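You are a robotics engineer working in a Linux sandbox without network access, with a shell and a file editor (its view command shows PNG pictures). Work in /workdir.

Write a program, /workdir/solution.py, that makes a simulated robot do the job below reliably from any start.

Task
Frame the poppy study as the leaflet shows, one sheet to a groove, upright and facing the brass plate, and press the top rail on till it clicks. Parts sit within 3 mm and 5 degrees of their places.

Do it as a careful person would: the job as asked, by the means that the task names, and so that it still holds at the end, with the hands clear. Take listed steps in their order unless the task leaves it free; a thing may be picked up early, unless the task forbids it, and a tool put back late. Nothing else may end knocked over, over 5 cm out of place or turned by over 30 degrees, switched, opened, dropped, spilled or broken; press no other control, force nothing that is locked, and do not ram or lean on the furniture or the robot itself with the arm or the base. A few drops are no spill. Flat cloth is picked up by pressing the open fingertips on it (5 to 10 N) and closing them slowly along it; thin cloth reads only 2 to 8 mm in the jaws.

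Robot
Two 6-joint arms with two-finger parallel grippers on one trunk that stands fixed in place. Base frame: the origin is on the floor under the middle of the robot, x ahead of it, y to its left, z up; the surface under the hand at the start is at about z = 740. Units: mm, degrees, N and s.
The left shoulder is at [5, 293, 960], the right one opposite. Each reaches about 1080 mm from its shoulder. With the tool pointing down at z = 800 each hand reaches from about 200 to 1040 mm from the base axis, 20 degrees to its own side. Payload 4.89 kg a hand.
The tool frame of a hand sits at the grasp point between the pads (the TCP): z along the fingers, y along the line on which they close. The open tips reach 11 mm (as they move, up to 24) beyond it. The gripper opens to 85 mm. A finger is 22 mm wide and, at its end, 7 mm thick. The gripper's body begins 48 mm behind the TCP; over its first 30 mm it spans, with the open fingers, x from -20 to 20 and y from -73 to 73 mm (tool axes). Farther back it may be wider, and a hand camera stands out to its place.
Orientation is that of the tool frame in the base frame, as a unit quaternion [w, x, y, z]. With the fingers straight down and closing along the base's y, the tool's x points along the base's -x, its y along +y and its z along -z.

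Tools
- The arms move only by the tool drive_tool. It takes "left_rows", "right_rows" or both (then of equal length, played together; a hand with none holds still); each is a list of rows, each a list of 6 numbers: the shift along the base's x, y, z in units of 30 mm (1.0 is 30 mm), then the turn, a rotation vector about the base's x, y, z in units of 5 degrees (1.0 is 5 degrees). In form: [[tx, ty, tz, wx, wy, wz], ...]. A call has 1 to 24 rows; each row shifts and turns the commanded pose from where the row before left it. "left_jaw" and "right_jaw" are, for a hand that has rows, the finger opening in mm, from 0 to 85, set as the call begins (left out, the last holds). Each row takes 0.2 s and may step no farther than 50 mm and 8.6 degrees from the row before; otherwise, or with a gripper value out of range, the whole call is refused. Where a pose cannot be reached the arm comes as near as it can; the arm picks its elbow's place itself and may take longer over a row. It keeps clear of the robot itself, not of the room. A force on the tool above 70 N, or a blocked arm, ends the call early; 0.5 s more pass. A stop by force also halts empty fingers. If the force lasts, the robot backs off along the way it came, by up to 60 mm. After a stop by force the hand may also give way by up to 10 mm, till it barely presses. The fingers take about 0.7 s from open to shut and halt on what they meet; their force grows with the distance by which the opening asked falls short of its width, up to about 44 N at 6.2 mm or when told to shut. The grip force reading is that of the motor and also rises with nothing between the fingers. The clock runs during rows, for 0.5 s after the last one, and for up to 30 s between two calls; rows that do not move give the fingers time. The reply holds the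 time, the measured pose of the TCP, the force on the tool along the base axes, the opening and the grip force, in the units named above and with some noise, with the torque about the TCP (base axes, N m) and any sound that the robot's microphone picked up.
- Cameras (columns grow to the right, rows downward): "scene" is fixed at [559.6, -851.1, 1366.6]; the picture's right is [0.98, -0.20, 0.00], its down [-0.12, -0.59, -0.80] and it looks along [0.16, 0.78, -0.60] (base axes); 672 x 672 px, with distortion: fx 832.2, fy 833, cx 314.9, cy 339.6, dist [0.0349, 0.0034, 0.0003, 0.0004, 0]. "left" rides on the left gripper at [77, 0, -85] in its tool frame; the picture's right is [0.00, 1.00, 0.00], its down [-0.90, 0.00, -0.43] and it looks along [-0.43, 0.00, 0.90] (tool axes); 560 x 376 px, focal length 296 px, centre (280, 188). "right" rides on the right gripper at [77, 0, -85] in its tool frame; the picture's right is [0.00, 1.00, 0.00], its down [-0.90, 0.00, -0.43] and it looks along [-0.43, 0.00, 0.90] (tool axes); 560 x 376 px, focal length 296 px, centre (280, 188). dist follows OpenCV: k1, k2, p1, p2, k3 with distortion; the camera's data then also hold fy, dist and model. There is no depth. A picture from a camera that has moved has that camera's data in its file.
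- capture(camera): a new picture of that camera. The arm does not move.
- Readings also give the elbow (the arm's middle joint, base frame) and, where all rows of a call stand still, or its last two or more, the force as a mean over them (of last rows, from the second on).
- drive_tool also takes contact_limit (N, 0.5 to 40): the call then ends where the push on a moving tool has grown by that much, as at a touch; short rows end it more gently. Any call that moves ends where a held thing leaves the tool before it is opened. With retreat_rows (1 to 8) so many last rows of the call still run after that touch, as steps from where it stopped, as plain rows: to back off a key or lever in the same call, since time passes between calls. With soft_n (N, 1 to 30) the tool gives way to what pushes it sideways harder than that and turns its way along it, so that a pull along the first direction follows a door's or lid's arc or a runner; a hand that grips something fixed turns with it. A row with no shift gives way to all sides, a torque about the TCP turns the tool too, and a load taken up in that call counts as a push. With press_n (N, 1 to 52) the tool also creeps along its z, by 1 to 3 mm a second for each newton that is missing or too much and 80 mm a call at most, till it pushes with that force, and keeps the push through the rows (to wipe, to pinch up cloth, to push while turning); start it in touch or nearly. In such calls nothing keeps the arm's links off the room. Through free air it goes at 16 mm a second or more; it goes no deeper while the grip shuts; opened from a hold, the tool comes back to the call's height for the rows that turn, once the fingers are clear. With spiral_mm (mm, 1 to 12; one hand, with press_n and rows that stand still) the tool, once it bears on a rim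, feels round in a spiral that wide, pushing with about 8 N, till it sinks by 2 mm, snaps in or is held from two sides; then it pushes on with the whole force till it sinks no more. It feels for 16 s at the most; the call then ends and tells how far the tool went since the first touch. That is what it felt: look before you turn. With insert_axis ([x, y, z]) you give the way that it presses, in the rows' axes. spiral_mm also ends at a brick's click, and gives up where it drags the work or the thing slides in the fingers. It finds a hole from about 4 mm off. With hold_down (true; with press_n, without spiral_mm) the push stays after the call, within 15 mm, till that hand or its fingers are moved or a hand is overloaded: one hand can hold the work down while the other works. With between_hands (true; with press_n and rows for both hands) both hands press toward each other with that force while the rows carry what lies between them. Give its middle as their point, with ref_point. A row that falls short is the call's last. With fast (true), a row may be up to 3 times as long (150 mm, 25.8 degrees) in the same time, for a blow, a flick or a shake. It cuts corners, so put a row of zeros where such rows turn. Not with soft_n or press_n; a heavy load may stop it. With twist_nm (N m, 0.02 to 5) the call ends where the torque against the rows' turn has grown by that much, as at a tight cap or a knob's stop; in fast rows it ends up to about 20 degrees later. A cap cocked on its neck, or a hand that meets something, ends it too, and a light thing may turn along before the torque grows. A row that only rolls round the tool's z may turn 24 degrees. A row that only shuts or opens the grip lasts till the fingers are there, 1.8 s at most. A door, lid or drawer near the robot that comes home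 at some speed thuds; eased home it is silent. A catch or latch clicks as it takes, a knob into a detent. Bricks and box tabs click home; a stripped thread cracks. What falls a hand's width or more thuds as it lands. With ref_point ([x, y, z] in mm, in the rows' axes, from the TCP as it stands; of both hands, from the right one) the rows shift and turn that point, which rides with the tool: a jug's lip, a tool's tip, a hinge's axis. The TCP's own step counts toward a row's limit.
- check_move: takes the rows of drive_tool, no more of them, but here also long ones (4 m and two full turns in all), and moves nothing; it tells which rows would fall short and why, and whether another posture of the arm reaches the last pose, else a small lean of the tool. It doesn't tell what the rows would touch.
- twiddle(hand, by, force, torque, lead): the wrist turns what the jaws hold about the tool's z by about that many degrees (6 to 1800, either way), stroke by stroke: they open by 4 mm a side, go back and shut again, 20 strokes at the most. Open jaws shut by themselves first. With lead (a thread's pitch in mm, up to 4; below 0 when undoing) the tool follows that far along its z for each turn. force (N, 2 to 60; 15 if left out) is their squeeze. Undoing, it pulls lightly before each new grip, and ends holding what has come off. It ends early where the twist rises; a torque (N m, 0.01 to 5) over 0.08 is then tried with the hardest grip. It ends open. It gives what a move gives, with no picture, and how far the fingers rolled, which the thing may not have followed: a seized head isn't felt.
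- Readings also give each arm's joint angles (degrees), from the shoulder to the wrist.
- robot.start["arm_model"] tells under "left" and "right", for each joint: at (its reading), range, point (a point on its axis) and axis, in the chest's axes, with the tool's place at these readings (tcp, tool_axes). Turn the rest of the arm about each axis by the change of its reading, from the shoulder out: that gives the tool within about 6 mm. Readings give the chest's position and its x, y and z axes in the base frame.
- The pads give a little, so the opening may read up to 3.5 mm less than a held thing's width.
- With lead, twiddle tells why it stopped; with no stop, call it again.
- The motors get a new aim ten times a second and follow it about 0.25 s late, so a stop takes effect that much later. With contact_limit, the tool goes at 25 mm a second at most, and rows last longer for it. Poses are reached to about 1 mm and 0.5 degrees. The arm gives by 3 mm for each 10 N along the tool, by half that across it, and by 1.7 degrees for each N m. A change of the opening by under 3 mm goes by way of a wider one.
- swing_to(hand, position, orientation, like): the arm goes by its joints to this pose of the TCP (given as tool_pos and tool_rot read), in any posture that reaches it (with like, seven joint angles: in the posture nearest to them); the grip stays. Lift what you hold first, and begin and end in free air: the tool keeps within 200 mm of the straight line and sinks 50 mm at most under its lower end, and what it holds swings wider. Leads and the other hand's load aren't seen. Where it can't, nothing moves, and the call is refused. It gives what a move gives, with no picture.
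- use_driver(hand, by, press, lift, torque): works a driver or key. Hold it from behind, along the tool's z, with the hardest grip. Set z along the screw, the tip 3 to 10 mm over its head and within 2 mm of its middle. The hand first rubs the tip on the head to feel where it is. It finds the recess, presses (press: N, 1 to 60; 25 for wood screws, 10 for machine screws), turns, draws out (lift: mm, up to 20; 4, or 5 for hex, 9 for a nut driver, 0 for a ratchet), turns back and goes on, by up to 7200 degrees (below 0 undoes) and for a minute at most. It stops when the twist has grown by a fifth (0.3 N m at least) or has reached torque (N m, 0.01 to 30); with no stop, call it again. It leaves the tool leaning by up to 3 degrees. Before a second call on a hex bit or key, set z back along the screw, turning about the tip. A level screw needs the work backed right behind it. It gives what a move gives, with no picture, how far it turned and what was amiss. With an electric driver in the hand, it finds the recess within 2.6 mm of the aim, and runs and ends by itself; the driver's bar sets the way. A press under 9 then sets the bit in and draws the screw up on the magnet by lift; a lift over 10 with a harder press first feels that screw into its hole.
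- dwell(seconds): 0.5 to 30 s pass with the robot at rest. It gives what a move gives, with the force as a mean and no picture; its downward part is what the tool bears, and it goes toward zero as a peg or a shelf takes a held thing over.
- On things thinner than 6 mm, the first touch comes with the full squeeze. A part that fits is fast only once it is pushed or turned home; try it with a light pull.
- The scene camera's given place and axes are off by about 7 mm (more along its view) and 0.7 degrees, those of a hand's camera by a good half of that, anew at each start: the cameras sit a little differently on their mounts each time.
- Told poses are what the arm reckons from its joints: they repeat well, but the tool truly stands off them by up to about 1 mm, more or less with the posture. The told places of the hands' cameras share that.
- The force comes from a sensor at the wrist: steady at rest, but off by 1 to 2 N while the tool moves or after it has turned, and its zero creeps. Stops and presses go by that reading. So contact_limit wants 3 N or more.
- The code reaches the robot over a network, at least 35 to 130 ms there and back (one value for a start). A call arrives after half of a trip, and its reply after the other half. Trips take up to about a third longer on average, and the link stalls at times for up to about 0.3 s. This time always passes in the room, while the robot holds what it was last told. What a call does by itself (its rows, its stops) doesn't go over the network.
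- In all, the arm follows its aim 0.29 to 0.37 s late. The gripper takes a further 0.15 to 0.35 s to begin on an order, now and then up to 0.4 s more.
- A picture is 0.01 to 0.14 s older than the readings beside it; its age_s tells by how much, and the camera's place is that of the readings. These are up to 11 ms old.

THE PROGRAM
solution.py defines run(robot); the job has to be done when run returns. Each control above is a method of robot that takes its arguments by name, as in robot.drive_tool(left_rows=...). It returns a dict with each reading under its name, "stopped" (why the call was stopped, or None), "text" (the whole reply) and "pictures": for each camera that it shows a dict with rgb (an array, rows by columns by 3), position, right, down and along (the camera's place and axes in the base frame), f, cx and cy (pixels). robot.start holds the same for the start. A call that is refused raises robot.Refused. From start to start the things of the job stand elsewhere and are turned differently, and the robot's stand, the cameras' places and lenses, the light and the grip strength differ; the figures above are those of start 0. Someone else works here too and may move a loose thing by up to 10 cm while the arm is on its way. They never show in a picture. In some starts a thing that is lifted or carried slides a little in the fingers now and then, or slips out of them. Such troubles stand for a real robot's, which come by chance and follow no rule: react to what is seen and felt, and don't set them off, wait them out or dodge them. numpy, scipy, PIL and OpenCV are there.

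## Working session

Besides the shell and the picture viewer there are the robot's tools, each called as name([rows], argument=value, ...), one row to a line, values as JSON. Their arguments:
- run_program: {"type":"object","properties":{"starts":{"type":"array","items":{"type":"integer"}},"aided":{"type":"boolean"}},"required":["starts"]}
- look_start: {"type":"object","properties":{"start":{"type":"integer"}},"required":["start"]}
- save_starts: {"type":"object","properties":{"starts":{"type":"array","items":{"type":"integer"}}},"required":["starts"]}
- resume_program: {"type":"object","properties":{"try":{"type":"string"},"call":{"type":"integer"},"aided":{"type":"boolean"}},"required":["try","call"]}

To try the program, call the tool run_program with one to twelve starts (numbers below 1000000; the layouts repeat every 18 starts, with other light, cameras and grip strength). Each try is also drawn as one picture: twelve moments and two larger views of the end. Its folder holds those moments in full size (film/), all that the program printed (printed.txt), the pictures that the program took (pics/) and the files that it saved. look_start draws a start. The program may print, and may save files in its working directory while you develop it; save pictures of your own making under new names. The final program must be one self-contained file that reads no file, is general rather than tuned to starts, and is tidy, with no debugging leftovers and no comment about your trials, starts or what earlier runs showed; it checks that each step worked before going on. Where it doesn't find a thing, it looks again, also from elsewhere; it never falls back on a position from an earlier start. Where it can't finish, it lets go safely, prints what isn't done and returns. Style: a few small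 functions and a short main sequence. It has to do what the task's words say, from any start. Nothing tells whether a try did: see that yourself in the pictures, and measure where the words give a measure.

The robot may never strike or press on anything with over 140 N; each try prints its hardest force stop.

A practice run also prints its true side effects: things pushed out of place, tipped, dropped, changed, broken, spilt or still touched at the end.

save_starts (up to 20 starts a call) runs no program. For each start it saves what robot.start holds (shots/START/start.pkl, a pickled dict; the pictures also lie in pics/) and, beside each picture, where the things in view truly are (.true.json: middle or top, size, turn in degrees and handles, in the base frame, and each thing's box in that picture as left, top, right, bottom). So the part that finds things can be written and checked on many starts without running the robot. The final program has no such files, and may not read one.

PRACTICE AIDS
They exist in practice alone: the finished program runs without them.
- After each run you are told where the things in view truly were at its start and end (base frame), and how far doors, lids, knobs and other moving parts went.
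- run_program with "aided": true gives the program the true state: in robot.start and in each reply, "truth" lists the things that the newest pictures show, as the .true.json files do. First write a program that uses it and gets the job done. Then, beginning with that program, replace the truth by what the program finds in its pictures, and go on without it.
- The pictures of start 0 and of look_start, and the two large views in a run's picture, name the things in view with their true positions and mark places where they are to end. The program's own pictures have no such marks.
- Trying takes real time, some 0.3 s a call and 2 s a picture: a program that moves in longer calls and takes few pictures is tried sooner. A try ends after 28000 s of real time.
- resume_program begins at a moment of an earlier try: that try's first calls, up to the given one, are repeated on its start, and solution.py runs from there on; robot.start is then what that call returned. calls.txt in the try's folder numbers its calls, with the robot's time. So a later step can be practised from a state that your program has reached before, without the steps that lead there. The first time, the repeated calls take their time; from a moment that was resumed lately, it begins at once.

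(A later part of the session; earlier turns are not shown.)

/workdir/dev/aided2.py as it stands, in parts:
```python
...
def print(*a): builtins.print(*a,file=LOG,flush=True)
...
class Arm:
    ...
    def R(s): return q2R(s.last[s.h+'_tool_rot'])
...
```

```bash
cd /workdir; f(){ awk "/== $2/{p=1;print;next} /==/{p=0} p" runs/007_start$1/log.txt | sed -e 's/right //; s/stopped in row \([0-9]*\) (right hand):/STOP\1/' | cut -c1-150 | head -${3:-18}; }; f 6 backing 13; f 6 poppy 48
```

```text
== backing board
21.4 [685.1 -31.2 970.2] 1.9 F [-0.1, -0.8, 0.5] T [0.09, -0.01, 0.05] gap 85.2 0.0  
24.7 [739.3 -28.9 929.9] 91.9 F [-4.5, -2.4, -2.2] T [0.38, -0.61, -0.03] gap 30.4 0.1  
26.4 [739.8 -28.9 852.2] 91.9 F [-4.4, -2.2, -2.6] T [0.35, -0.63, -0.02] gap 30.4 0.1  
28.8 [739.7 -28.9 852. ] 91.9 F [-4.6, -2.5, -2.6] T [0.41, -0.59, -0.05] gap 4.0 30.8  
      * backing board ([740.0, -29.0, 803.0], -88.0, 0, [748.0, 858.0])
30.9 [738.9 -29.2 959.7] 91.9 F [-4.6, -2.4, -2.3] T [0.39, -0.65, -0.08] gap 0.0 25.8 STOP8 the held thing left the tool; the commanded pose is now t
      * backing board ([737.0, -29.0, 803.0], -88.0, 3, [748.0, 858.0])
32.0 [ 738.9  -28.7 1024.4] 91.9 F [-4.9, -2.2, -2.5] T [0.37, -0.68, -0.07] gap 30.0 0.0  
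== backing board
35.3 [686.8 -31.1 970.6] 2.1 F [0.5, -0.8, 0.0] T [0.08, 0.06, 0.06] gap 30.0 0.1  
38.6 [738.8 -28.7 929.3] 91.9 F [-4.8, -2.7, -2.0] T [0.44, -0.69, -0.05] gap 30.0 0.0  
40.3 [739.3 -29.1 852.7] 91.9 F [-4.1, -2.4, -2.5] T [0.42, -0.59, -0.03] gap 30.0 0.0  
== poppy study
104.7 [ 588.1 -444.   970.7] 1.5 F [5.2, 1.8, 2.2] T [-0.32, 0.81, -0.04] gap 24.8 0.0  
108.0 [ 642.3 -441.5  930. ] 92.3 F [0.1, -0.3, -0.6] T [0.03, 0.02, -0.02] gap 30.0 0.1  
109.7 [ 642.3 -442.2  852.1] 92.1 F [0.0, 0.0, -0.4] T [0.01, -0.02, -0.02] gap 30.0 0.1  
112.1 [ 642.2 -442.1  851.9] 92.1 F [-0.3, 0.0, -0.4] T [0.01, -0.04, -0.03] gap 4.0 30.4  
      * poppy study ([643.0, -442.0, 803.0], -88.0, 0, [748.0, 858.0])
114.1 [ 642.3 -442.3  950.4] 92.1 F [0.4, -0.4, -0.8] T [0.05, 0.04, -0.01] gap 0.0 28.4 STOP7 the held thing left the tool; the commanded pose is now
      * poppy study ([642.0, -442.0, 803.0], -88.0, 0, [748.0, 858.0])
115.5 [ 641.9 -442.2 1024.7] 92.1 F [0.0, 0.3, -1.1] T [-0.03, 0.0, -0.03] gap 30.0 0.1  
== poppy study
118.9 [ 589.6 -443.2  971.3] 2.0 F [5.0, 2.2, 1.9] T [-0.37, 0.72, -0.07] gap 30.0 0.0  
122.2 [ 642.  -441.3  930.1] 91.9 F [0.0, 0.1, -0.5] T [-0.02, -0.01, -0.01] gap 30.0 0.0  
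123.9 [ 641.8 -442.1  851.7] 91.8 F [0.2, -0.3, -0.4] T [0.03, 0.0, -0.01] gap 30.0 0.0  
126.2 [ 641.8 -442.   851.7] 91.8 F [0.2, -0.1, -0.2] T [-0.01, 0.01, 0.0] gap 4.0 31.3  
128.6 [ 642.7 -443.1  989.6] 92.3 F [0.9, -0.6, -2.0] T [0.08, 0.1, -0.03] gap 0.0 28.0 STOP9 the held thing left the tool; the commanded pose is now 
      * poppy study ([642.0, -437.0, 803.0], -88.0, 0, [748.0, 858.0])
130.3 [ 640.8 -441.2 1023.9] 92.3 F [0.5, 0.1, -0.8] T [-0.01, 0.06, -0.02] gap 30.0 0.0  
== poppy study
133.6 [ 588.2 -443.7  971.2] 1.8 F [5.2, 2.1, 1.8] T [-0.35, 0.75, -0.06] gap 30.0 0.1  
136.9 [ 642.1 -442.4  930.4] 92.3 F [-0.1, -0.2, -0.3] T [0.01, -0.02, -0.03] gap 30.0 0.0  
138.6 [ 641.9 -442.3  852. ] 91.8 F [-0.2, -0.3, -0.1] T [0.03, -0.05, -0.01] gap 30.0 0.2  
140.9 [ 641.9 -442.3  852. ] 91.8 F [0.1, 0.0, -0.6] T [-0.01, 0.02, 0.01] gap 4.0 30.8  
      * top rail ([553.0, -164.0, 757.0], -102.0, 0, [748.0, 767.0])
143.5 [ 641.9 -442.2 1024.9] 91.8 F [0.1, 0.0, -1.5] T [0.0, 0.0, -0.03] gap 4.0 30.8  
      * poppy study ([642.0, -436.0, 976.0], -88.0, 0, [921.0, 1031.0])
145.9 [ 725.4 -234.2 1024.1] 91.8 F [0.2, -0.2, -1.0] T [0.02, 0.03, -0.03] gap 4.0 30.4  
      * poppy study ([726.0, -228.0, 975.0], -88.0, 0, [920.0, 1030.0])
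146.8 [ 725.6 -234.2 1025.5] 92.2 F [0.3, -0.1, -1.1] T [0.01, 0.03, -0.02] gap 4.0 31.3  
      * poppy study ([725.0, -228.0, 977.0], -88.0, 0, [922.0, 1032.0])
150.2 left [ 578.3 -168.6 1063. ] -24.8 F [0.2, 1.4, 0.8] T [-0.21, 0.03, -0.2] gap 85.2 0.1  
      * poppy study ([725.0, -228.0, 977.0], -88.0, 0, [921.0, 1032.0])
      * poppy study ([725.0, -228.0, 977.0], -88.0, 0, [922.0, 1032.0])
152.4 [ 725.6 -233.8  995.4] 92.3 F [0.3, -0.1, 0.2] T [0.02, 0.06, 0.02] gap 4.0 30.5  
      * poppy study ([726.0, -228.0, 947.0], -88.0, 0, [892.0, 1002.0])
154.0 [ 725.7 -233.5  989.7] 91.8 F [-0.2, 0.2, 0.2] T [0.03, -0.04, -0.02] gap 4.0 30.5 STOP5 the force on the tool changed by as much as was asked; 
      * poppy study ([726.0, -228.0, 941.0], -88.0, 0, [886.0, 996.0])
155.2 [ 726.  -233.9  988.5] 91.8 F [0.5, 0.1, -0.6] T [-0.03, 0.07, -0.01] gap 4.0 30.7 STOP3 the force on the tool changed by as much as was asked; 
      * poppy study ([726.0, -227.0, 940.0], -88.0, 2, [882.0, 998.0])
157.4 [ 725.2 -233.4  988.7] 91.8 F [0.2, -0.2, -0.4] T [0.01, 0.03, 0.01] gap 24.8 0.1  
      * poppy study ([727.0, -240.0, 910.0], -89.0, 23, [830.0, 990.0])
158.3 [ 725.9 -234.1  979.9] 91.8 F [0.0, -0.1, 0.0] T [0.03, -0.01, 0.02] gap 24.8 0.1  
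161.9 left [ 449.7  299.6 1099.2] -0.0 F [-0.2, 0.5, -0.8] T [-0.07, -0.04, -0.01] gap 85.2 0.0  
165.1 [ 725.8 -233.7 1019.5] 0.3 F [4.7, 1.7, 1.5] T [-0.3, 0.68, 0.05] gap 24.8 0.0  
```

```bash
cd /workdir; cat > dev/sheet.py <<'EOF'
import pickle,sys,cv2,numpy as np
o=pickle.load(open(sys.argv[1]+'/shots.pkl','rb'))
sel=[o[int(i)] for i in sys.argv[2].split(',')] if len(sys.argv)>2 else o
print([(i,s['tag']) for i,s in enumerate(o)]) if len(sys.argv)>3 else None
W=np.zeros((376*((len(sel)+2)//3),560*3,3),np.uint8)
for i,s in enumerate(sel):
    im=s['pic']['rgb'].copy();cv2.putText(im,s['tag'],(5,15),0,.5,(255,0,255))
    W[376*(i//3):376*(i//3+1),560*(i%3):560*(i%3+1)]=im
cv2.imwrite('v/a.png',W[...,::-1])
EOF
python3 dev/sheet.py runs/007_start11 0,2,3,5,6,7,8,25,26,29,33,35 1
```

```text
[(0, 'over0'), (1, 'over1'), (2, 'cal0'), (3, 'cal1'), (4, 'cal2'), (5, 'backing board front'), (6, 'backing board above'), (7, 'backing board side'), (8, 'backing board hover'), (9, 'backing board in'), (10, 'backing board in side'), (11, 'poppy study front'), (12, 'poppy study above'), (13, 'poppy study side'), (14, 'poppy study hover'), (15, 'poppy study in'), (16, 'poppy study in side'), (17, 'window mount front'), (18, 'window mount above'), (19, 'window mount side'), (20, 'window mount hover'), (21, 'window mount in'), (22, 'window mount in side'), (23, 'glass pane front'), (24, 'glass pane above'), (25, 'glass pane side'), (26, 'glass pane hover'), (27, 'glass pane in'), (28, 'glass pane in side'), (29, 'over2'), (30, 'rail front'), (31, 'rail above'), (32, 'rail side'), (33, 'rail hover'), (34, 'rail on'), (35, 'rail on side')]
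```

View /workdir/v/a.png

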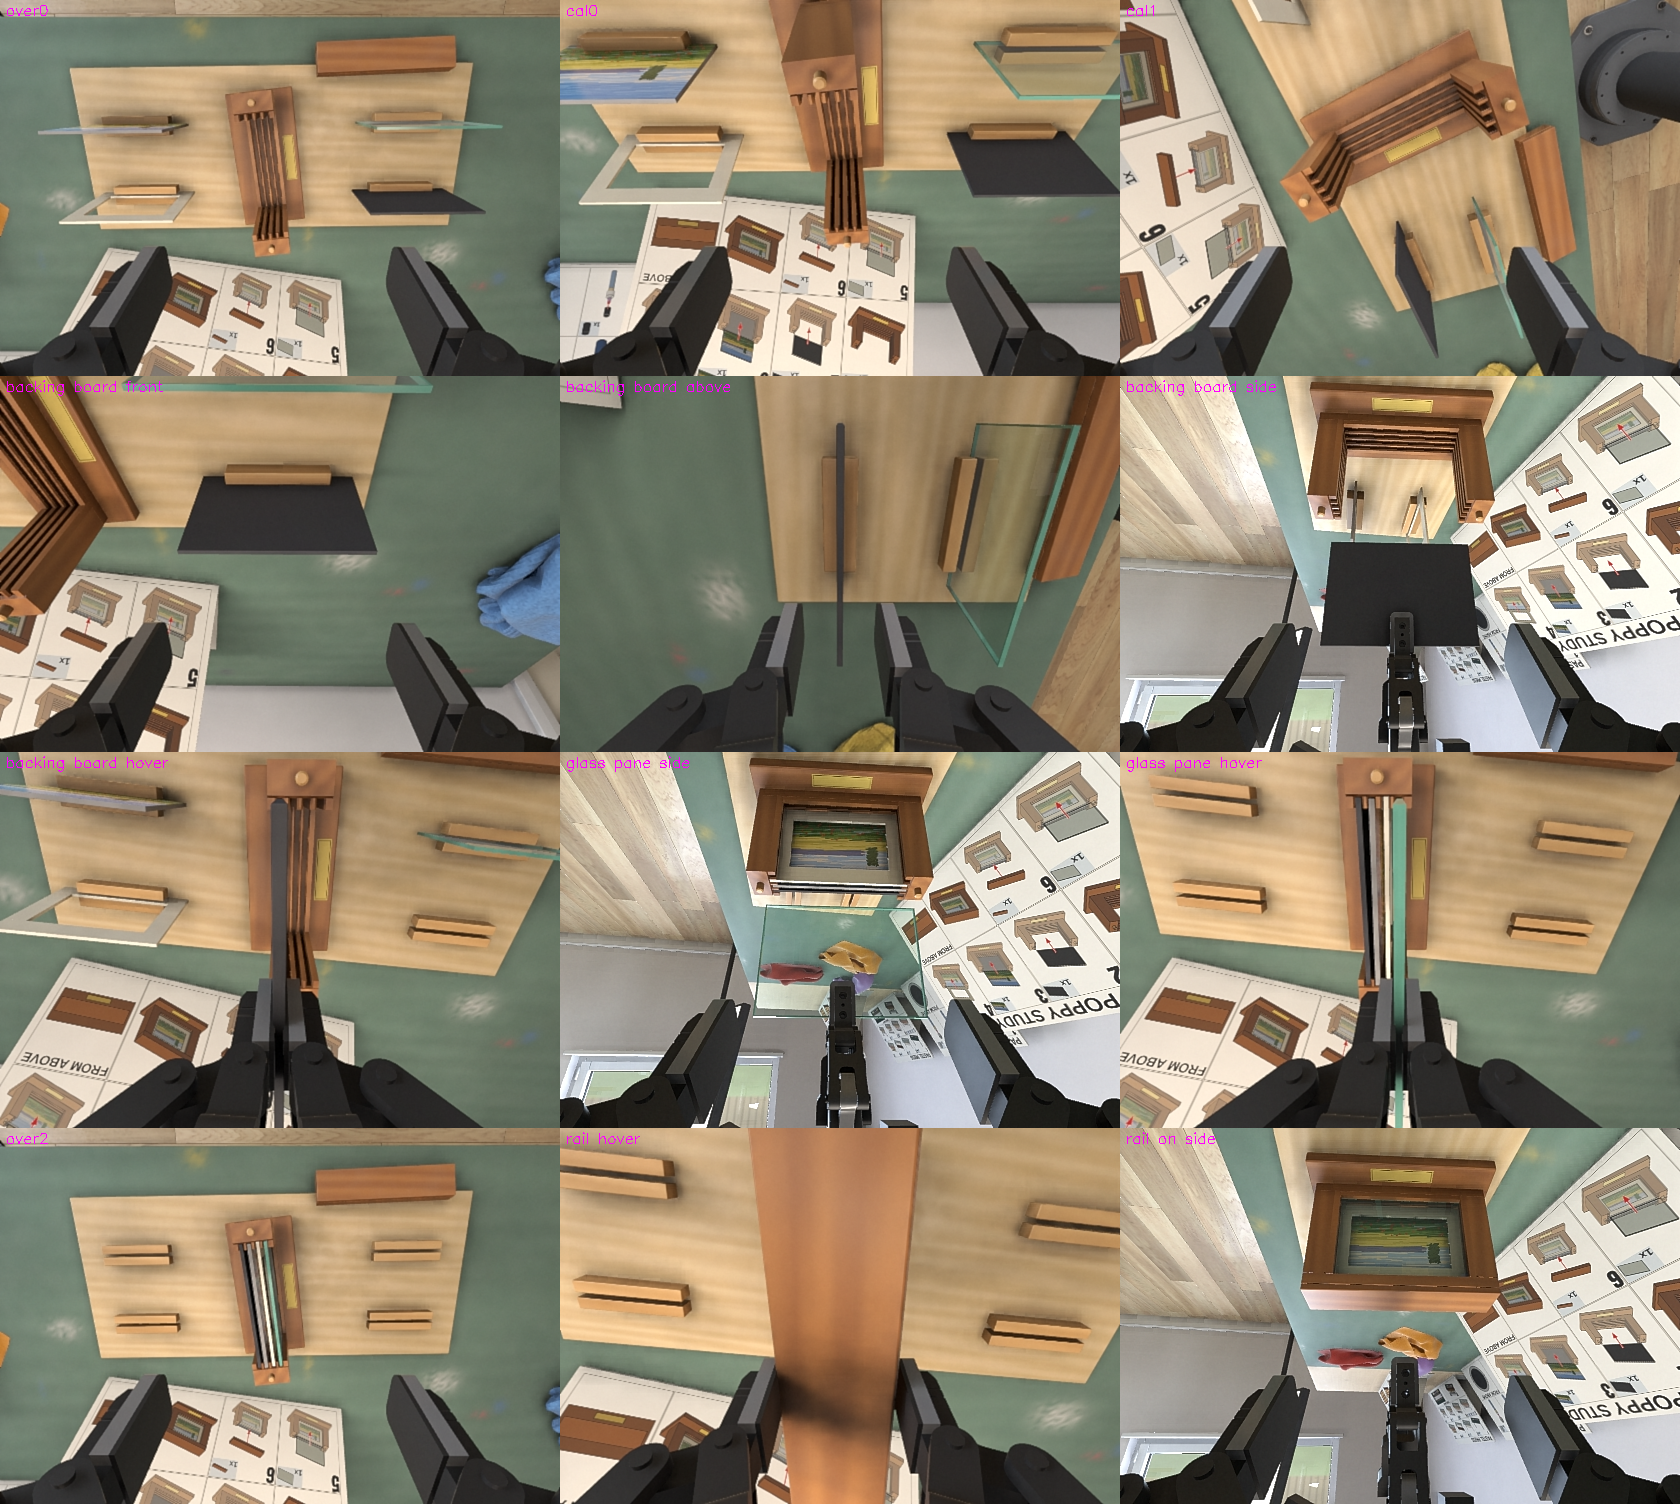

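```bash
cd /workdir; cat > dev/col.py <<'EOF'
import pickle,json,numpy as np,cv2
from scipy.spatial.transform import Rotation as Rot
for i in range(0,18):
    s=pickle.load(open(f'shots/{i}/start.pkl','rb'));T={}
    for c in ['scene','left','right']:
        for t in json.load(open(f'shots/{i}/pics/000_{c}.true.json'))['things']:T[t['name']]=t
    p=s['pictures']['right'];R=np.array([p['right'],p['down'],p['along']])
    im=cv2.blur(p['rgb'].astype(np.float32),(3,3))
    def col(n,pts):
        t=T[n];P=Rot.from_euler('z',t['yaw'],degrees=True).apply(np.array(pts,float))+t['centre']
        c=(P-p['position'])@R.T;px=(c[:,:2]/c[:,2:]*p['f']+[p['cx'],p['cy']]).astype(int)
        px=px[(px[:,0]>0)&(px[:,0]<560)&(px[:,1]>0)&(px[:,1]<300)]
        if not len(px):return '      -       '
        v=np.median(im[px[:,1],px[:,0]],0)
        return '%3d %5.2f %5.2f'%(v[1],np.log(v[0]/v[1]),np.log(v[1]/v[2]))
    print(i,'rail',col('top rail',[(u,0,9) for u in range(-80,80,10)]),'|frame',col('box frame',[(u,-38,-62) for u in (-90,-70,-50,50,70,90)]),'|plate',col('box frame',[(u,-36,-62) for u in range(-25,25,5)]),'|board',col('poppy study',[(u,-50,-55) for u in range(-60,60,10)]),'|table',col('poppy study',[(130,v,-63) for v in range(-60,60,10)]))
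EOF
python3 dev/col.py
```

```text
0 rail 117  0.38  0.38 |frame 104  0.38  0.38 |plate 189  0.15  0.60 |board 199  0.13  0.22 |table 135 -0.18  0.10
1 rail 116  0.38  0.44 |frame 102  0.39  0.36 |plate 174  0.16  0.63 |board 190  0.13  0.24 |table 130 -0.17  0.13
2 rail       -        |frame 125  0.35  0.41 |plate 153  0.27  0.56 |board 201  0.10  0.25 |table 140 -0.21  0.12
3 rail 114  0.37  0.41 |frame  82  0.21  0.37 |plate 160  0.16  0.64 |board 174  0.13  0.25 |table 118 -0.18  0.12
4 rail 107  0.37  0.34 |frame  97  0.40  0.36 |plate 173  0.14  0.57 |board 185  0.12  0.20 |table 125 -0.19  0.09
5 rail 117  0.32  0.39 |frame  75  0.31  0.31 |plate  60 -0.08 -0.09 |board 190  0.06  0.18 |table 132 -0.26  0.06
6 rail  96  0.37  0.39 |frame  92  0.35  0.40 |plate 164  0.12  0.59 |board 167  0.09  0.25 |table 114 -0.22  0.12
7 rail 116  0.38  0.44 |frame  94  0.24  0.45 |plate 173  0.16  0.61 |board 187  0.12  0.23 |table 126 -0.19  0.10
8 rail 135  0.33  0.38 |frame 101  0.35  0.37 |plate  66 -0.06 -0.07 |board 200  0.11  0.22 |table 140 -0.20  0.09
9 rail 108  0.33  0.38 |frame  68  0.27  0.33 |plate  53 -0.04  0.03 |board 181  0.08  0.20 |table 120 -0.24  0.08
10 rail 103  0.37  0.45 |frame  88  0.38  0.45 |plate 158  0.14  0.62 |board 168  0.11  0.22 |table 111 -0.20  0.10
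11 rail 111  0.41  0.44 |frame  82  0.40  0.31 |plate 122  0.39  0.43 |board 197  0.15  0.26 |table 134 -0.14  0.14
12 rail 156  0.30  0.33 |frame  87  0.22  0.17 |plate 210  0.13  0.58 |board 222  0.10  0.21 |table  52  0.11  0.14
13 rail 116  0.31  0.30 |frame  92  0.38  0.39 |plate 162  0.14  0.61 |board 124  0.27  0.30 |table 121 -0.19  0.09
14 rail  96  0.35  0.37 |frame  89  0.36  0.40 |plate 158  0.13  0.55 |board 164  0.09  0.18 |table 108 -0.23  0.07
15 rail 115  0.32  0.39 |frame  96  0.36  0.42 |plate 149  0.18  0.56 |board 165  0.10  0.23 |table 125 -0.22  0.11
16 rail 111  0.38  0.38 |frame 100  0.39  0.38 |plate 177  0.16  0.60 |board 186  0.13  0.21 |table 126 -0.18  0.09
17 rail 125  0.29  0.27 |frame 100  0.36  0.35 |plate 170  0.13  0.55 |board 189  0.10  0.20 |table 129 -0.21  0.07
```

```bash
cd /workdir; cat > dev/vision.py <<'EOF'
"""Frame the poppy study: four sheets go into their grooves, then the top rail is pressed on.

The right hand works; the left hand's camera watches what it holds. Things are found by fitting
box models to the edges in the hand cameras' pictures. Lengths are in mm, angles in degrees.
A thing's own axes: x along it, y toward its back, z up from its foot.
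"""
from itertools import product

import cv2
import numpy as np
from scipy.optimize import linear_sum_assignment
from scipy.spatial.transform import Rotation

TABLE_Z, BOARD_Z = 740.0, 748.0
STANDS = [(x, y) for y in (-45, 65) for x in (-205, 205)]
SHEET_HEIGHT, RAIL_HEIGHT = 110.0, 19.0
POST_TOP, GROOVE_FLOOR, PEG_TOP = 138.5, 27.0, 148.0


# ---------------------------------------------------------------- poses and shapes

def pose(shift=(0, 0, 0), turn=(0, 0, 0)):
    matrix = np.eye(4)
    matrix[:3, :3] = Rotation.from_rotvec(turn, degrees=True).as_matrix()
    matrix[:3, 3] = shift
    return matrix


def twist(matrix):
    """The six numbers that pose() makes this matrix from."""
    return np.r_[matrix[:3, 3], Rotation.from_matrix(matrix[:3, :3]).as_rotvec(degrees=True)]


def inverse(matrix):
    return np.linalg.inv(matrix)


def carry(matrix, points):
    return np.asarray(points, float) @ matrix[:3, :3].T + matrix[:3, 3]


def yaw_of(matrix):
    return np.degrees(np.arctan2(-matrix[0, 1], matrix[1, 1]))


def grid(*axes):
    return np.array(list(product(*axes)), float)


def box(x, y, z):
    """Lower and upper corner of a box; a single number is a half-width."""
    return np.array([sorted(s) if np.ndim(s) else (-s, s) for s in (x, y, z)], float).T


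def inside(points, boxes, margin=0.0):
    points = points[:, None]
    return ((points > boxes[:, 0] - margin) & (points < boxes[:, 1] + margin)).all(2).any(1)


def edge_samples(boxes, spacing):
    """Points and directions along the edges of the solid that the boxes make up."""
    points, directions = [], []
    for (low, high), axis in product(boxes, range(3)):
        count = max(1, round((high - low)[axis] / spacing))
        places = [(low[k], high[k]) for k in range(3)]
        places[axis] = np.linspace(low[axis], high[axis], 2 * count + 1)[1::2]
        samples = grid(*places)
        around = grid(*[(0,) if k == axis else (-0.1, 0.1) for k in range(3)])
        on_edge = sum(inside(samples + step, boxes) for step in around) % 2 == 1
        points.append(samples[on_edge])
        directions.append(np.tile(np.eye(3)[axis], (on_edge.sum(), 1)))
    return np.vstack(points), np.vstack(directions)


class Thing:
    """A rigid thing made of boxes, with the pose at which it was last seen."""

    def __init__(self, name, boxes, spacing=4.0, skip=None, clear=False):
        self.name, self.boxes, self.clear = name, np.array(boxes), clear
        points, directions = edge_samples(self.boxes, spacing)
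        keep = ~inside(points, np.array(skip)) if skip else np.ones(len(points), bool)
        self.points, self.directions = points[keep], directions[keep]
        self.pose = None


def make_board():
    cheeks = [box((x - 50, x + 50), (y + 2.5 * s, y + 14.5 * s), (0, 18))
              for x, y in STANDS for s in (-1, 1)]
    slots = [box((x - 51, x + 51), (y - 3, y + 3), (-1, 19)) for x, y in STANDS]
    return Thing("framing board", [box(300, 130, (-8, 0))] + cheeks, 7.0, slots)


def make_frame():
    posts = [box((68.5 * s, 98 * s), 22, (12, POST_TOP)) for s in (-1, 1)]
    base, sill, plate = box(105, 50, (0, 12)), box(68.5, 22, (12, 33)), box(36, (-44, -28), (12, 12.6))
    return Thing("box frame", [base, sill, plate] + posts, skip=[box(80, 21.5, (13, 150))])


def make_sheet(name, thickness, clear=False):
    return Thing(name, [box(75, thickness / 2, (0, SHEET_HEIGHT))], 3.0, clear=clear)


def make_rail():
    return Thing("top rail", [box(98, 22, (0, RAIL_HEIGHT))], 3.0)


def tip_reach(gap):
    """How far the fingertips stand beyond the TCP at this opening."""
    return 24 - 13 * (gap / 85) ** 2.5


def gripper_boxes(gap):
    """Fingertips, links and body of a gripper, in tool axes."""
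    half, tip = gap / 2, tip_reach(gap)
    fingers = [box(11, (s * half, s * (half + 8)), (tip - 20, tip)) for s in (-1, 1)]
    knuckles = [box(13, (s * half, s * (half + 22)), (tip - 48, tip - 20)) for s in (-1, 1)]
    links = [box(20, (s * half, s * (half + 45)), (-48, tip - 48)) for s in (-1, 1)]
    return np.array(fingers + knuckles + links + [box(38, 73, (-200, -48))])


# ---------------------------------------------------------------- seeing

class Camera:
    """A hand's camera; pose is how it truly sits against its told place."""

    def __init__(self):
        self.pose = np.eye(4)


class View:
    """One picture, with the grippers that may hide things in it."""

    def __init__(self, picture, camera, grippers):
        self.image = cv2.GaussianBlur(picture["rgb"].astype(np.float32), (0, 0), 0.6)
        self.told = pose(picture["position"])
        axes = np.array([picture["right"], picture["down"], picture["along"]]).T
        self.told[:3, :3] = Rotation.from_matrix(axes).as_matrix()
        self.f, self.centre = picture["f"], np.array([picture["cx"], picture["cy"]]) - 0.5
        self.camera, self.grippers = camera, grippers

    @property
    def pose(self):
        return self.told @ self.camera.pose

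    def pixels(self, points):
        local = carry(inverse(self.pose), points)
        return local[:, :2] / np.maximum(local[:, 2:], 1) * self.f + self.centre

    def colours(self, pixels):
        """Colours at a 2-d array of pixels."""
        return cv2.remap(self.image, pixels.astype(np.float32), None, cv2.INTER_LINEAR,
                         borderMode=cv2.BORDER_REPLICATE)

    def shows(self, points, things=()):
        """Which points lie in the picture, hidden neither by a gripper nor by these things."""
        pixels = self.pixels(points)
        seen = ((pixels > 3) & (pixels < np.array(self.image.shape[1::-1]) - 4)).all(1)
        solids = [(t.pose, t.boxes + [[0.05], [-0.05]]) for t in things if not t.clear]
        solids += [(tool, boxes + [[-2], [2]]) for tool, boxes in self.grippers]
        for place, boxes in solids:
            local = inverse(place)
            eye = carry(local, self.pose[:3, 3])
            rays = carry(local, points[seen]) - eye + 1e-9
            cuts = (boxes[:, :, None] - eye) / rays
            enter, leave = cuts.min(1).max(2), cuts.max(1).min(2)
            seen[seen] = ~((enter < leave) & (enter > 0) & (enter < 1)).any(0)
        return seen


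def match_edges(view, thing, scene, reach):
    """Pair the thing's visible edge points with edges in the picture, up to reach pixels off.

    Gives the points, their edges' normals, where along these the picture's edges lie, and how
    clear each is (0 to 1).
    """
    world = carry(thing.pose, thing.points)
    pixels = view.pixels(world)
    along = view.pixels(world + thing.directions @ thing.pose[:3, :3].T) - pixels
    length = np.linalg.norm(along, axis=1)
    use = view.shows(world, scene) & (length > 0.15)
    if use.sum() < 10:
        return None
    pixels, along = pixels[use], along[use] / length[use, None]
    normals = along[:, ::-1] * (1, -1)
    offsets = np.arange(-reach - 5, reach + 5.1, 0.5)
    line = pixels[:, None] + offsets[:, None] * normals[:, None]
    profile = sum(view.colours(line + s * along[:, None]) for s in (-1.5, 0, 1.5)) / 3
    slope = np.linalg.norm(np.gradient(profile, 0.5, axis=1), axis=2)
    before, after = np.roll(slope, 1, 1), np.roll(slope, -1, 1)
    peaks = (slope >= before) & (slope > after)
    peaks[:, [0, -1]] = False
    clarity = peaks * slope ** 2 / (slope ** 2 + 8.0 ** 2)
    rows = np.arange(len(pixels))

    near = cv2.GaussianBlur(clarity, (9, 1), 1.2 + reach / 10)
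    shifts = grid(*[np.arange(-reach, reach + 0.1, 0.5 if reach < 6 else 1)] * 2)
    shifts = shifts[np.linalg.norm(shifts, axis=1) <= reach]
    columns = np.rint((shifts @ normals.T - offsets[0]) * 2).astype(int)
    votes = near[rows, columns].sum(1) * (1 - 0.1 * (shifts ** 2).sum(1) / (reach ** 2 + 1))
    expected = normals @ shifts[votes.argmax()]

    spread = 1.0 + reach / 10
    liked = clarity * np.exp(-0.5 * ((offsets - expected[:, None]) / spread) ** 2)
    best = rows, liked.argmax(1)
    bend = np.minimum(before[best] + after[best] - 2 * slope[best], -1e-6)
    found = offsets[best[1]] + np.clip(0.25 * (before[best] - after[best]) / bend, -0.25, 0.25)
    weight = clarity[best] * (np.abs(found - expected) < 2.5 * spread)
    return thing.points[use], normals, (pixels * normals).sum(1) + found, weight


def edge_errors(view, thing, points, normals, targets):
    """Pixel errors of matched points, and how they change with the thing's and the camera's pose."""
    to_camera = inverse(view.pose) @ thing.pose
    seen = carry(to_camera, points)
    flat = seen[:, :2] / seen[:, 2:]
    errors = ((flat * view.f + view.centre) * normals).sum(1) - targets
    push = np.c_[normals, -(flat * normals).sum(1)] * view.f / seen[:, 2:]
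    own = push @ to_camera[:3, :3]
    return errors, {thing: np.c_[own, np.radians(np.cross(points, own))],
                    view.camera: -np.c_[push, np.radians(np.cross(seen, push))]}


def fit(views, scene, doubts, reach=12):
    """Move things and cameras till the models' edges lie on those in the pictures.

    doubts gives, for each thing or camera that may move, how far off its pose may be (3 shifts,
    3 turns). The scene's things may hide each other.
    """
    slots = {item: slice(6 * k, 6 * k + 6) for k, item in enumerate(doubts)}
    first = {item: item.pose for item in doubts}
    stiffness = 1 / np.concatenate(list(doubts.values())) ** 2
    for radius in (reach, reach // 2, reach // 4, 0, 0):
        pairs = [(view, thing, match_edges(view, thing, scene, radius))
                 for view in views for thing in doubts if isinstance(thing, Thing)]
        pairs = [pair for pair in pairs if pair[2]]
        for tolerance in (radius + 1, radius / 3 + 0.7, 0.7, 0.5):
            system = np.diag(stiffness)
            pull = stiffness * np.concatenate([twist(inverse(first[i]) @ i.pose) for i in doubts])
            for view, thing, (points, normals, targets, weight) in pairs:
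                errors, parts = edge_errors(view, thing, points, normals, targets)
                slopes = np.zeros((len(errors), len(pull)))
                for item in parts.keys() & slots.keys():
                    slopes[:, slots[item]] = parts[item]
                weighted = slopes.T * weight / (1 + (errors / tolerance) ** 2) / 2
                system += weighted @ slopes
                pull += weighted @ errors
            step = -np.linalg.solve(system, pull)
            for item, slot in slots.items():
                item.pose = item.pose @ pose(step[slot][:3], step[slot][3:])


def support(view, thing, scene):
    """The share of the thing's visible edges that the picture bears out."""
    matched = match_edges(view, thing, scene, 0)
    if not matched:
        return 0.0
    errors, _ = edge_errors(view, thing, *matched[:3])
    return float(np.mean((np.abs(errors) < 1.0) & (matched[3] > 0.3)))


def colour_of(views, thing, points, scene):
    """The median colour at these points of a thing, or None if they don't show."""
    world = carry(thing.pose, points)
    found = np.vstack([view.colours(view.pixels(world)[None])[0][view.shows(world, scene)]
                       for view in views])
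    return np.median(found, 0) + 1 if len(found) > len(points) / 3 else None


def search(views, scene, size, height, redness, count=3):
    """Likely poses of a level rectangle that is redder than what lies round it."""
    cell = 3.0
    xs, ys = np.arange(400, 1050, cell), np.arange(-900, 450, cell)
    points = np.stack(np.broadcast_arrays(xs, ys[:, None], BOARD_Z + height), 2).reshape(-1, 3)
    total, looks = np.zeros(len(points)), np.zeros(len(points))
    for view in views:
        rgb = view.colours(view.pixels(points).reshape(len(ys), len(xs), 2)).reshape(-1, 3) + 5
        seen = view.shows(points, scene)
        total += seen * np.clip((np.log(rgb[:, 0] / rgb[:, 1]) - redness) / 0.07, -1, 1)
        looks += seen
    plan = (total / np.maximum(looks, 1)).reshape(len(ys), len(xs)).astype(np.float32)
    half = np.array(size) / 2
    span = np.arange(-(n := int(np.hypot(*half) / cell) + 5), n + 1) * cell
    yaws, scores = np.arange(-180, 0, 2), []
    for yaw in np.radians(yaws):
        beyond = np.maximum(np.abs(span * np.cos(yaw) + span[:, None] * np.sin(yaw)) - half[0],
                            np.abs(span[:, None] * np.cos(yaw) - span * np.sin(yaw)) - half[1])
        core, rim = beyond < 0, (beyond > 0) & (beyond < 12)
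        kernel = core / core.sum() - rim / rim.sum()
        scores.append(cv2.filter2D(plan, -1, kernel, borderType=cv2.BORDER_CONSTANT))
    best, best_yaw = np.max(scores, 0), yaws[np.argmax(scores, 0)]
    guesses = []
    for _ in range(count):
        row, column = np.unravel_index(best.argmax(), best.shape)
        if best[row, column] > 0.7:
            guesses.append(pose((xs[column], ys[row], BOARD_Z), (0, 0, best_yaw[row, column])))
        cv2.circle(best, (int(column), int(row)), 10, -2, -1)
    return guesses


def best_fit(views, scene, thing, guesses, doubt, reach=12):
    """Fit the thing from each guess and keep the pose that the pictures bear out best."""
    tried = [(0.0, thing.pose)]
    for guess in guesses:
        thing.pose = guess
        solids = list({*scene, thing})
        fit(views, solids, {thing: doubt}, reach)
        tried.append((np.mean([support(view, thing, solids) for view in views]), thing.pose))
    score, thing.pose = max(tried, key=lambda result: result[0])
    return score
EOF
cat > dev/h.py <<'EOF'
import sys,pickle,time;sys.path.insert(0,'/workdir/dev')
np=__import__('numpy');np.set_printoptions(precision=2,suppress=True,linewidth=170)
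from vision import *
def load(run):
    o=pickle.load(open(run+'/shots.pkl','rb'));cams={'left':Camera(),'right':Camera()};V={}
    for s in o:
        T=pose(s['p']);T[:3,:3]=s['R'];g=[(T,gripper_boxes(s['gap']))]
        if s['hand']=='left':
            T2=pose(s['rp']);T2[:3,:3]=s['rR'];g.append((T2,gripper_boxes(10)))
        v=View(s['pic'],cams[s['hand']],g);v.truth=s['truth'];v.tool=T;v.rgb=s['pic']['rgb'];v.tag=s['tag'];V[s['tag']]=v
    return V,cams
def draw(items,name='v/a.png',cols=3,s=1):
    ims=[]
    for v,things,scene in items:
        im=cv2.resize(np.clip(v.image,0,255).astype(np.uint8),None,fx=s,fy=s,interpolation=cv2.INTER_CUBIC)
        for t in things:
            m=match_edges(v,t,scene,0)
            if not m: continue
            e,_=edge_errors(v,t,*m[:3]);px=(v.pixels(carry(t.pose,m[0]))+.5)*s-.5
            for p,ok in zip(px,(abs(e)<1)&(m[3]>.3)): cv2.circle(im,tuple(np.rint(p).astype(int)),0 if s<2 else 1,(0,255,0) if ok else (255,0,255),-1)
        cv2.putText(im,getattr(v,'tag',''),(5,15),0,.5,(255,255,0));ims.append(im)
    while len(ims)%cols: ims.append(ims[0]*0)
    cv2.imwrite(name,np.vstack([np.hstack(ims[i:i+cols]) for i in range(0,len(ims),cols)])[...,::-1])
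def show(t): return f'{t.name} {t.pose[:3,3]} yaw {yaw_of(t.pose):.2f} tilt {twist(pose(turn=(0,0,-yaw_of(t.pose)))@t.pose)[3:5]}'
EOF
cat > dev/t1.py <<'EOF'
from h import *
items=[]
for run in ['007_start1','007_start6','007_start9','007_start11']:
    V,cams=load('runs/'+run);t0=time.time()
    board,frame,rail=make_board(),make_frame(),make_rail()
    ov=[V['over0'],V['over1']];flip=pose(turn=(0,0,180))
    g=search(ov,[],(600,260),0,-0.03,1);print(len(g),time.time()-t0)
    print('board',best_fit(ov,[],board,g+[x@flip for x in g],(10,10,5,1,1,3)),show(board),time.time()-t0)
    g=search(ov,[],(210,100),12,0.23)
    print('frame',len(g),best_fit(ov,[board],frame,g+[x@flip for x in g],(10,10,5,1,1,5)),show(frame),time.time()-t0)
    vs=ov+[V['cal0'],V['cal1'],V['cal2']];sc=[board,frame]
    for k in range(2):
        fit(vs,sc,{board:(10,10,5,.1,.1,2),frame:(10,10,5,.1,.1,2),cams['right']:(5,5,5,1,1,1)},14 if k==0 else 4)
        print(show(board),show(frame),twist(cams['right'].pose),np.array([[support(v,t,sc) for v in vs] for t in sc]),time.time()-t0,sep='\n')
    print(V['over0'].truth['box frame'],V['over0'].truth.get('framing board'))
    items+=[(V['over0'],sc,sc),(V['cal1'],sc,sc)]
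draw(items[4:],cols=2,s=1.5)
EOF
python3 dev/t1.py
```

```text
1 0.6502437591552734
board 0.7920859213250517 framing board [ 679.51 -203.09  747.41] yaw -84.55 tilt [-0.07 -0.28] 0.7290799617767334
frame 3 0.939630294788019 box frame [ 719.18 -199.38  749.61] yaw -84.65 tilt [ 0.07 -0.26] 1.4642164707183838
framing board [ 684.2  -200.76  747.95] yaw -84.41 tilt [-0.09 -0.14]
box frame [ 724.13 -197.14  749.58] yaw -84.46 tilt [ 0.1  -0.19]
[ 0.27  5.29  1.1   0.06  0.26 -0.09]
[[0.81 0.8  0.7  0.76 0.86]
 [0.92 0.92 0.84 0.91 0.94]]
1.6715087890625
framing board [ 684.2  -200.8   747.89] yaw -84.44 tilt [-0.1  -0.06]
box frame [ 724.13 -197.09  749.51] yaw -84.49 tilt [ 0.11 -0.14]
[ 0.09  5.27  1.17  0.06  0.28 -0.05]
[[0.82 0.8  0.69 0.75 0.89]
 [0.92 0.91 0.84 0.91 0.94]]
1.842984914779663
([724.0, -197.0, 822.0], -85.0, 0, [748.0, 896.0]) ([684.0, -200.0, 753.0], -85.0, 0, [740.0, 766.0])
1 0.5652570724487305
board 0.8020824036888294 framing board [ 683.5  -232.5   743.48] yaw -88.16 tilt [-0.02  0.08] 0.6426527500152588
frame 3 0.8652857546370398 box frame [ 723.45 -231.05  744.71] yaw -88.27 tilt [0.1  0.03] 1.4030961990356445
framing board [ 680.9  -237.17  747.35] yaw -88.23 tilt [-0.03  0.04]
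box frame [ 721.03 -235.38  748.7 ] yaw -88.28 tilt [0.14 0.02]
[-3.35 -1.17 -4.7   0.03 -0.14  0.04]
[[0.83 0.78 0.63 0.69 0.78]
 [0.83 0.87 0.76 0.89 0.94]]
1.6098966598510742
framing board [ 680.91 -237.16  747.41] yaw -88.23 tilt [-0.03  0.02]
box frame [ 721.05 -235.4   748.73] yaw -88.27 tilt [0.16 0.01]
[-3.33 -1.15 -4.74  0.02 -0.14  0.03]
[[0.83 0.78 0.63 0.69 0.78]
 [0.84 0.88 0.77 0.89 0.93]]
1.7875356674194336
([721.0, -234.0, 822.0], -88.0, 0, [748.0, 896.0]) ([681.0, -236.0, 753.0], -88.0, 0, [740.0, 766.0])
1 0.5771687030792236
board 0.7815752844347615 framing board [ 693.69 -260.17  752.88] yaw -89.93 tilt [ 0.47 -0.52] 0.6558642387390137
frame 3 0.9090674668291996 box frame [ 797.82 -271.85  755.24] yaw 89.85 tilt [-0.67  0.57] 1.3831913471221924
framing board [ 692.54 -256.59  746.9 ] yaw -89.73 tilt [ 0.35 -0.34]
box frame [ 797.24 -268.74  747.45] yaw 90.05 tilt [-0.32  0.45]
[-0.15  1.73  6.41  0.53  0.42 -0.14]
[[0.85 0.76 0.6  0.73 0.78]
 [0.87 0.93 0.79 0.89 0.87]]
1.5818321704864502
framing board [ 692.65 -256.57  747.28] yaw -89.77 tilt [ 0.24 -0.21]
box frame [ 797.15 -268.63  748.09] yaw 90.00 tilt [-0.14  0.33]
[-0.57  2.53  6.12  0.61  0.48 -0.06]
[[0.84 0.73 0.66 0.73 0.79]
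 [0.89 0.95 0.83 0.91 0.9 ]]
1.7536370754241943
([797.0, -268.0, 822.0], 90.0, 0, [748.0, 896.0]) ([693.0, -256.0, 753.0], -90.0, 0, [740.0, 766.0])
1 0.5649821758270264
board 0.8289550218121646 framing board [ 690.62 -275.07  751.69] yaw -89.30 tilt [-0.48 -0.08] 0.6418824195861816
frame 3 0.9437871834098249 box frame [ 700.73 -282.68  753.6 ] yaw -173.45 tilt [-0.05 -0.45] 1.3330113887786865
framing board [ 693.03 -275.06  748.25] yaw -89.16 tilt [-0.4  -0.06]
box frame [ 702.91 -282.7   749.45] yaw -173.34 tilt [ 0.02 -0.26]
[ 0.01 -1.11  3.48 -0.29  0.03 -0.12]
[[0.81 0.86 0.79 0.77 0.96]
 [0.92 0.96 0.91 0.88 0.94]]
1.5357141494750977
framing board [ 693.04 -275.07  748.07] yaw -89.16 tilt [-0.34 -0.06]
box frame [ 703.06 -282.71  749.18] yaw -173.33 tilt [ 0.04 -0.13]
[ 0.04 -1.35  3.61 -0.32  0.03 -0.13]
[[0.81 0.86 0.79 0.76 0.96]
 [0.93 0.96 0.93 0.88 0.93]]
1.71720552444458
([703.0, -281.0, 822.0], -173.0, 0, [748.0, 896.0]) ([693.0, -273.0, 753.0], -89.0, 0, [740.0, 766.0])
```

View /workdir/v/a.png

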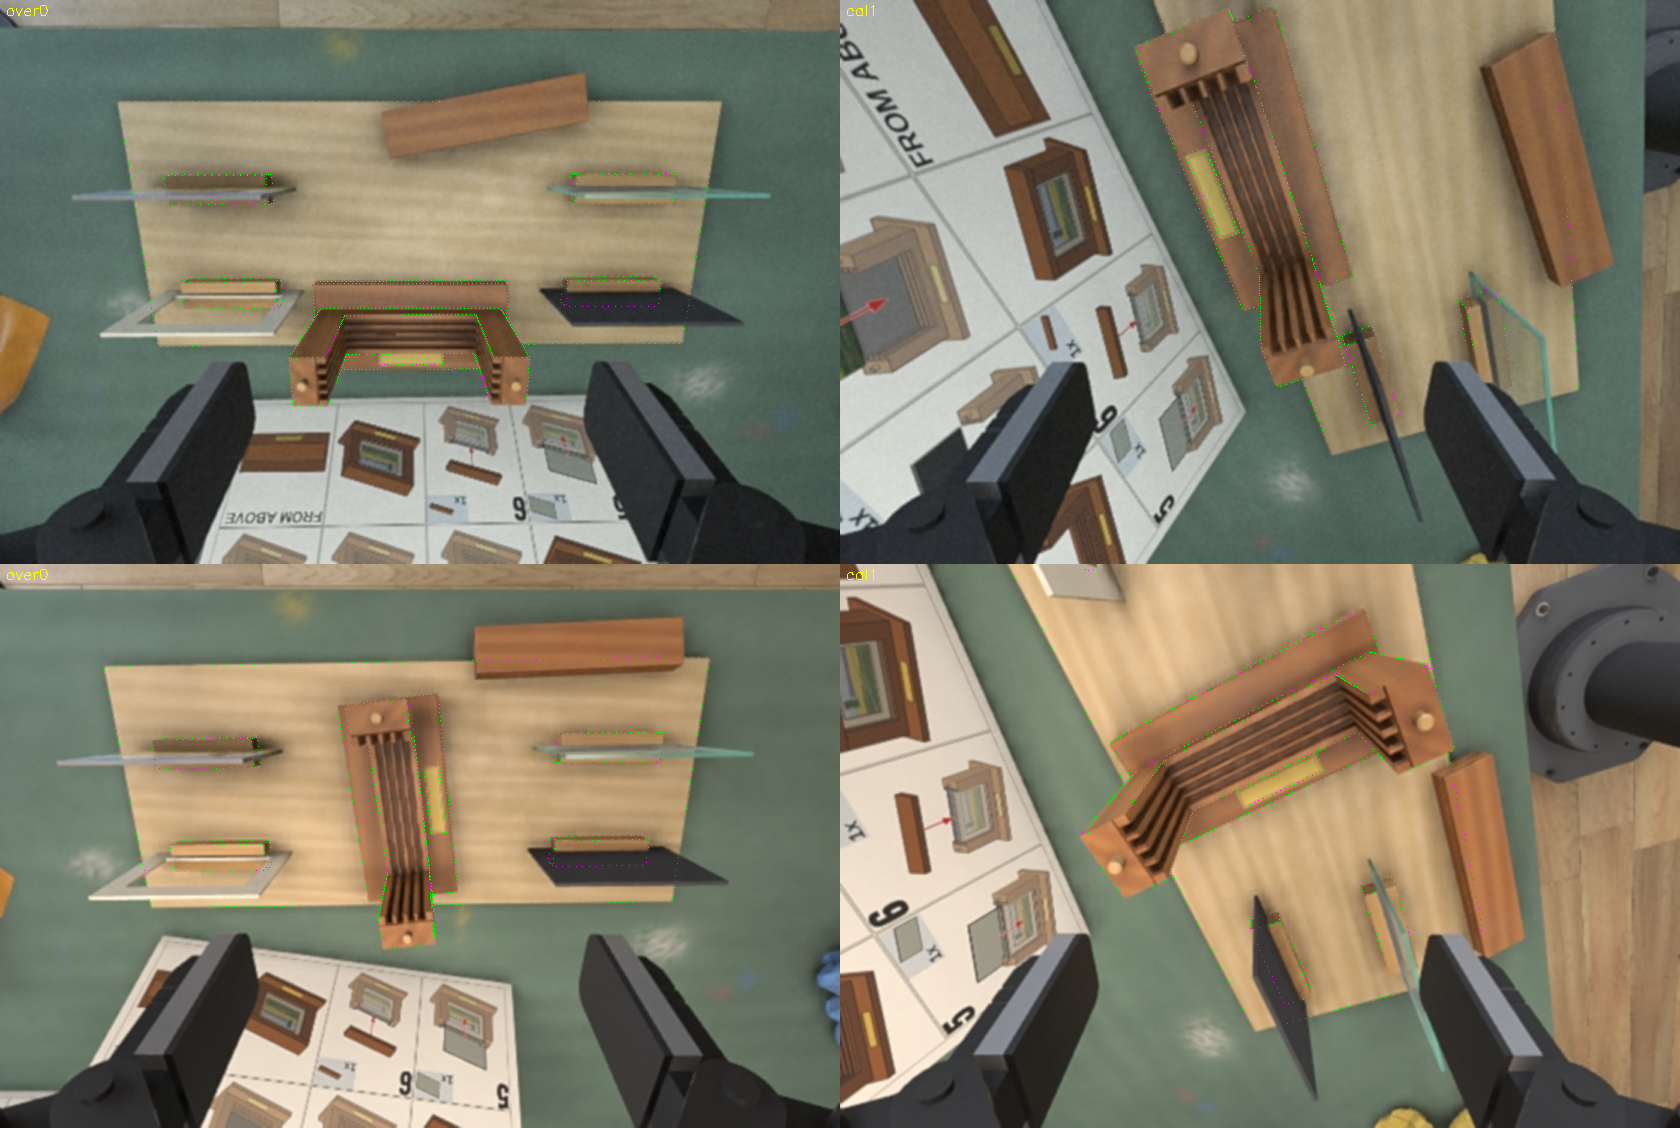

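```bash
cd /workdir; cat > dev/dims.py <<'EOF'
from h import *
data=[]
for run in ['007_start1','007_start6','007_start9','007_start11']:
    V,cams=load('runs/'+run)
    board,frame=make_board(),make_frame()
    ov=[V['over0'],V['over1']];flip=pose(turn=(0,0,180))
    g=search(ov,[],(600,260),0,-0.03,1);best_fit(ov,[],board,g+[x@flip for x in g],(10,10,5,.01,.01,3))
    g=search(ov,[],(210,100),12,0.23);best_fit(ov,[board],frame,g+[x@flip for x in g],(10,10,5,.01,.01,5))
    vs=ov+[V['cal0'],V['cal1'],V['cal2']];sc=[board,frame]
    fit(vs,sc,{board:(10,10,5,.01,.01,2),frame:(10,10,5,.01,.01,2),cams['right']:(5,5,5,1,1,1)},14)
    vs+=[v for k,v in V.items() if k in('backing board hover','backing board side','backing board above','backing board front') or (run!='007_start6' and k in('over2','rail front','rail above','glass pane hover','poppy study hover','glass pane above'))]
    for v in vs:
        c=Camera();c.pose=v.camera.pose;v.camera=c
        fit([v],sc,{board:(.01,)*6,frame:(.01,)*6,c:(5,5,5,1,1,1)},14 if 'side' in v.tag else 3)
    data.append((vs,board,frame))
keys=[]
def keyof(t,p):
    q=p.copy();s=np.ones(3);nm=t.name
    if t.name=='framing board' and abs(q[0])<299 and abs(q[1])<129:
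        c=min(STANDS,key=lambda c:np.hypot(*(q[:2]-c)));q[:2]-=c;nm='stand'
    for k in (0,1):
        if not(k==1 and nm=='box frame' and q[1] in(-44,-28)): s[k]=np.sign(q[k]);q[k]=abs(q[k])
    return nm,q,s
K=[('box frame',0,v) for v in(105,98,68.5,36)]+[('box frame',1,v) for v in(50,22,-44,-28)]+[('box frame',2,v) for v in(0,12,12.6,33,POST_TOP)]+[('framing board',0,300),('framing board',1,130),('framing board',2,-8),('stand',0,50),('stand',1,14.5),('stand',2,18),('stand',2,0)]
rows=[];n=len(K)+1;col=n
for vs,board,frame in data:
    fc=col;col+=3
    for v in vs:
        vc=col;col+=6
        for t in(board,frame):
            m=match_edges(v,t,[board,frame],0)
            if not m:continue
            e,J=edge_errors(v,t,*m[:3])
            rad=((v.pixels(carry(t.pose,m[0]))-v.centre)*m[1]).sum(1)
            for i,p in enumerate(m[0]):
                r={vc+k:J[v.camera][i,k] for k in range(6)};r[n-1]=rad[i]/100
                if t is frame: r.update({fc:J[t][i,0],fc+1:J[t][i,1],fc+2:J[t][i,5]})
                nm,q,s=keyof(t,p)
                for k in range(3):
                    kk=(nm,k,round(q[k],3))
                    if kk in K:r[K.index(kk)]=J[t][i,k]*s[k]
                rows.append((r,e[i],m[3][i]))
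A=np.zeros((len(rows),col));b=np.array([r[1] for r in rows]);w0=np.array([r[2] for r in rows])
for i,r in enumerate(rows):
    for k,x in r[0].items():A[i,k]=x
x=np.zeros(col);P=np.full(col,.1)
for kk in [('box frame',0,105),('box frame',0,98),('framing board',0,300),('framing board',1,130)]:P[K.index(kk)]=1e4
for it in range(15):
    w=w0/(1+((A@x+b)/.4)**2);x=-np.linalg.solve((A.T*w)@A+np.diag(P),(A.T*w)@b)
for k,d in zip(K,x):print(k,round(k[2]+d,2))
print('f %',x[n-1],np.median(abs(b)),np.median(abs(A@x+b)))
EOF
python3 dev/dims.py
```

```text
('box frame', 0, 105) 105.0
('box frame', 0, 98) 98.0
('box frame', 0, 68.5) 68.91
('box frame', 0, 36) 35.33
('box frame', 1, 50) 49.98
('box frame', 1, 22) 21.98
('box frame', 1, -44) -44.44
('box frame', 1, -28) -27.68
('box frame', 2, 0) 0.48
('box frame', 2, 12) 13.66
('box frame', 2, 12.6) 14.4
('box frame', 2, 33) 31.96
('box frame', 2, 138.5) 137.45
('framing board', 0, 300) 300.0
('framing board', 1, 130) 129.99
('framing board', 2, -8) -6.19
('stand', 0, 50) 49.78
('stand', 1, 14.5) 14.39
('stand', 2, 18) 18.06
('stand', 2, 0) 1.11
f % -0.013755616272155269 0.2964759618044184 0.20208401380202334
```

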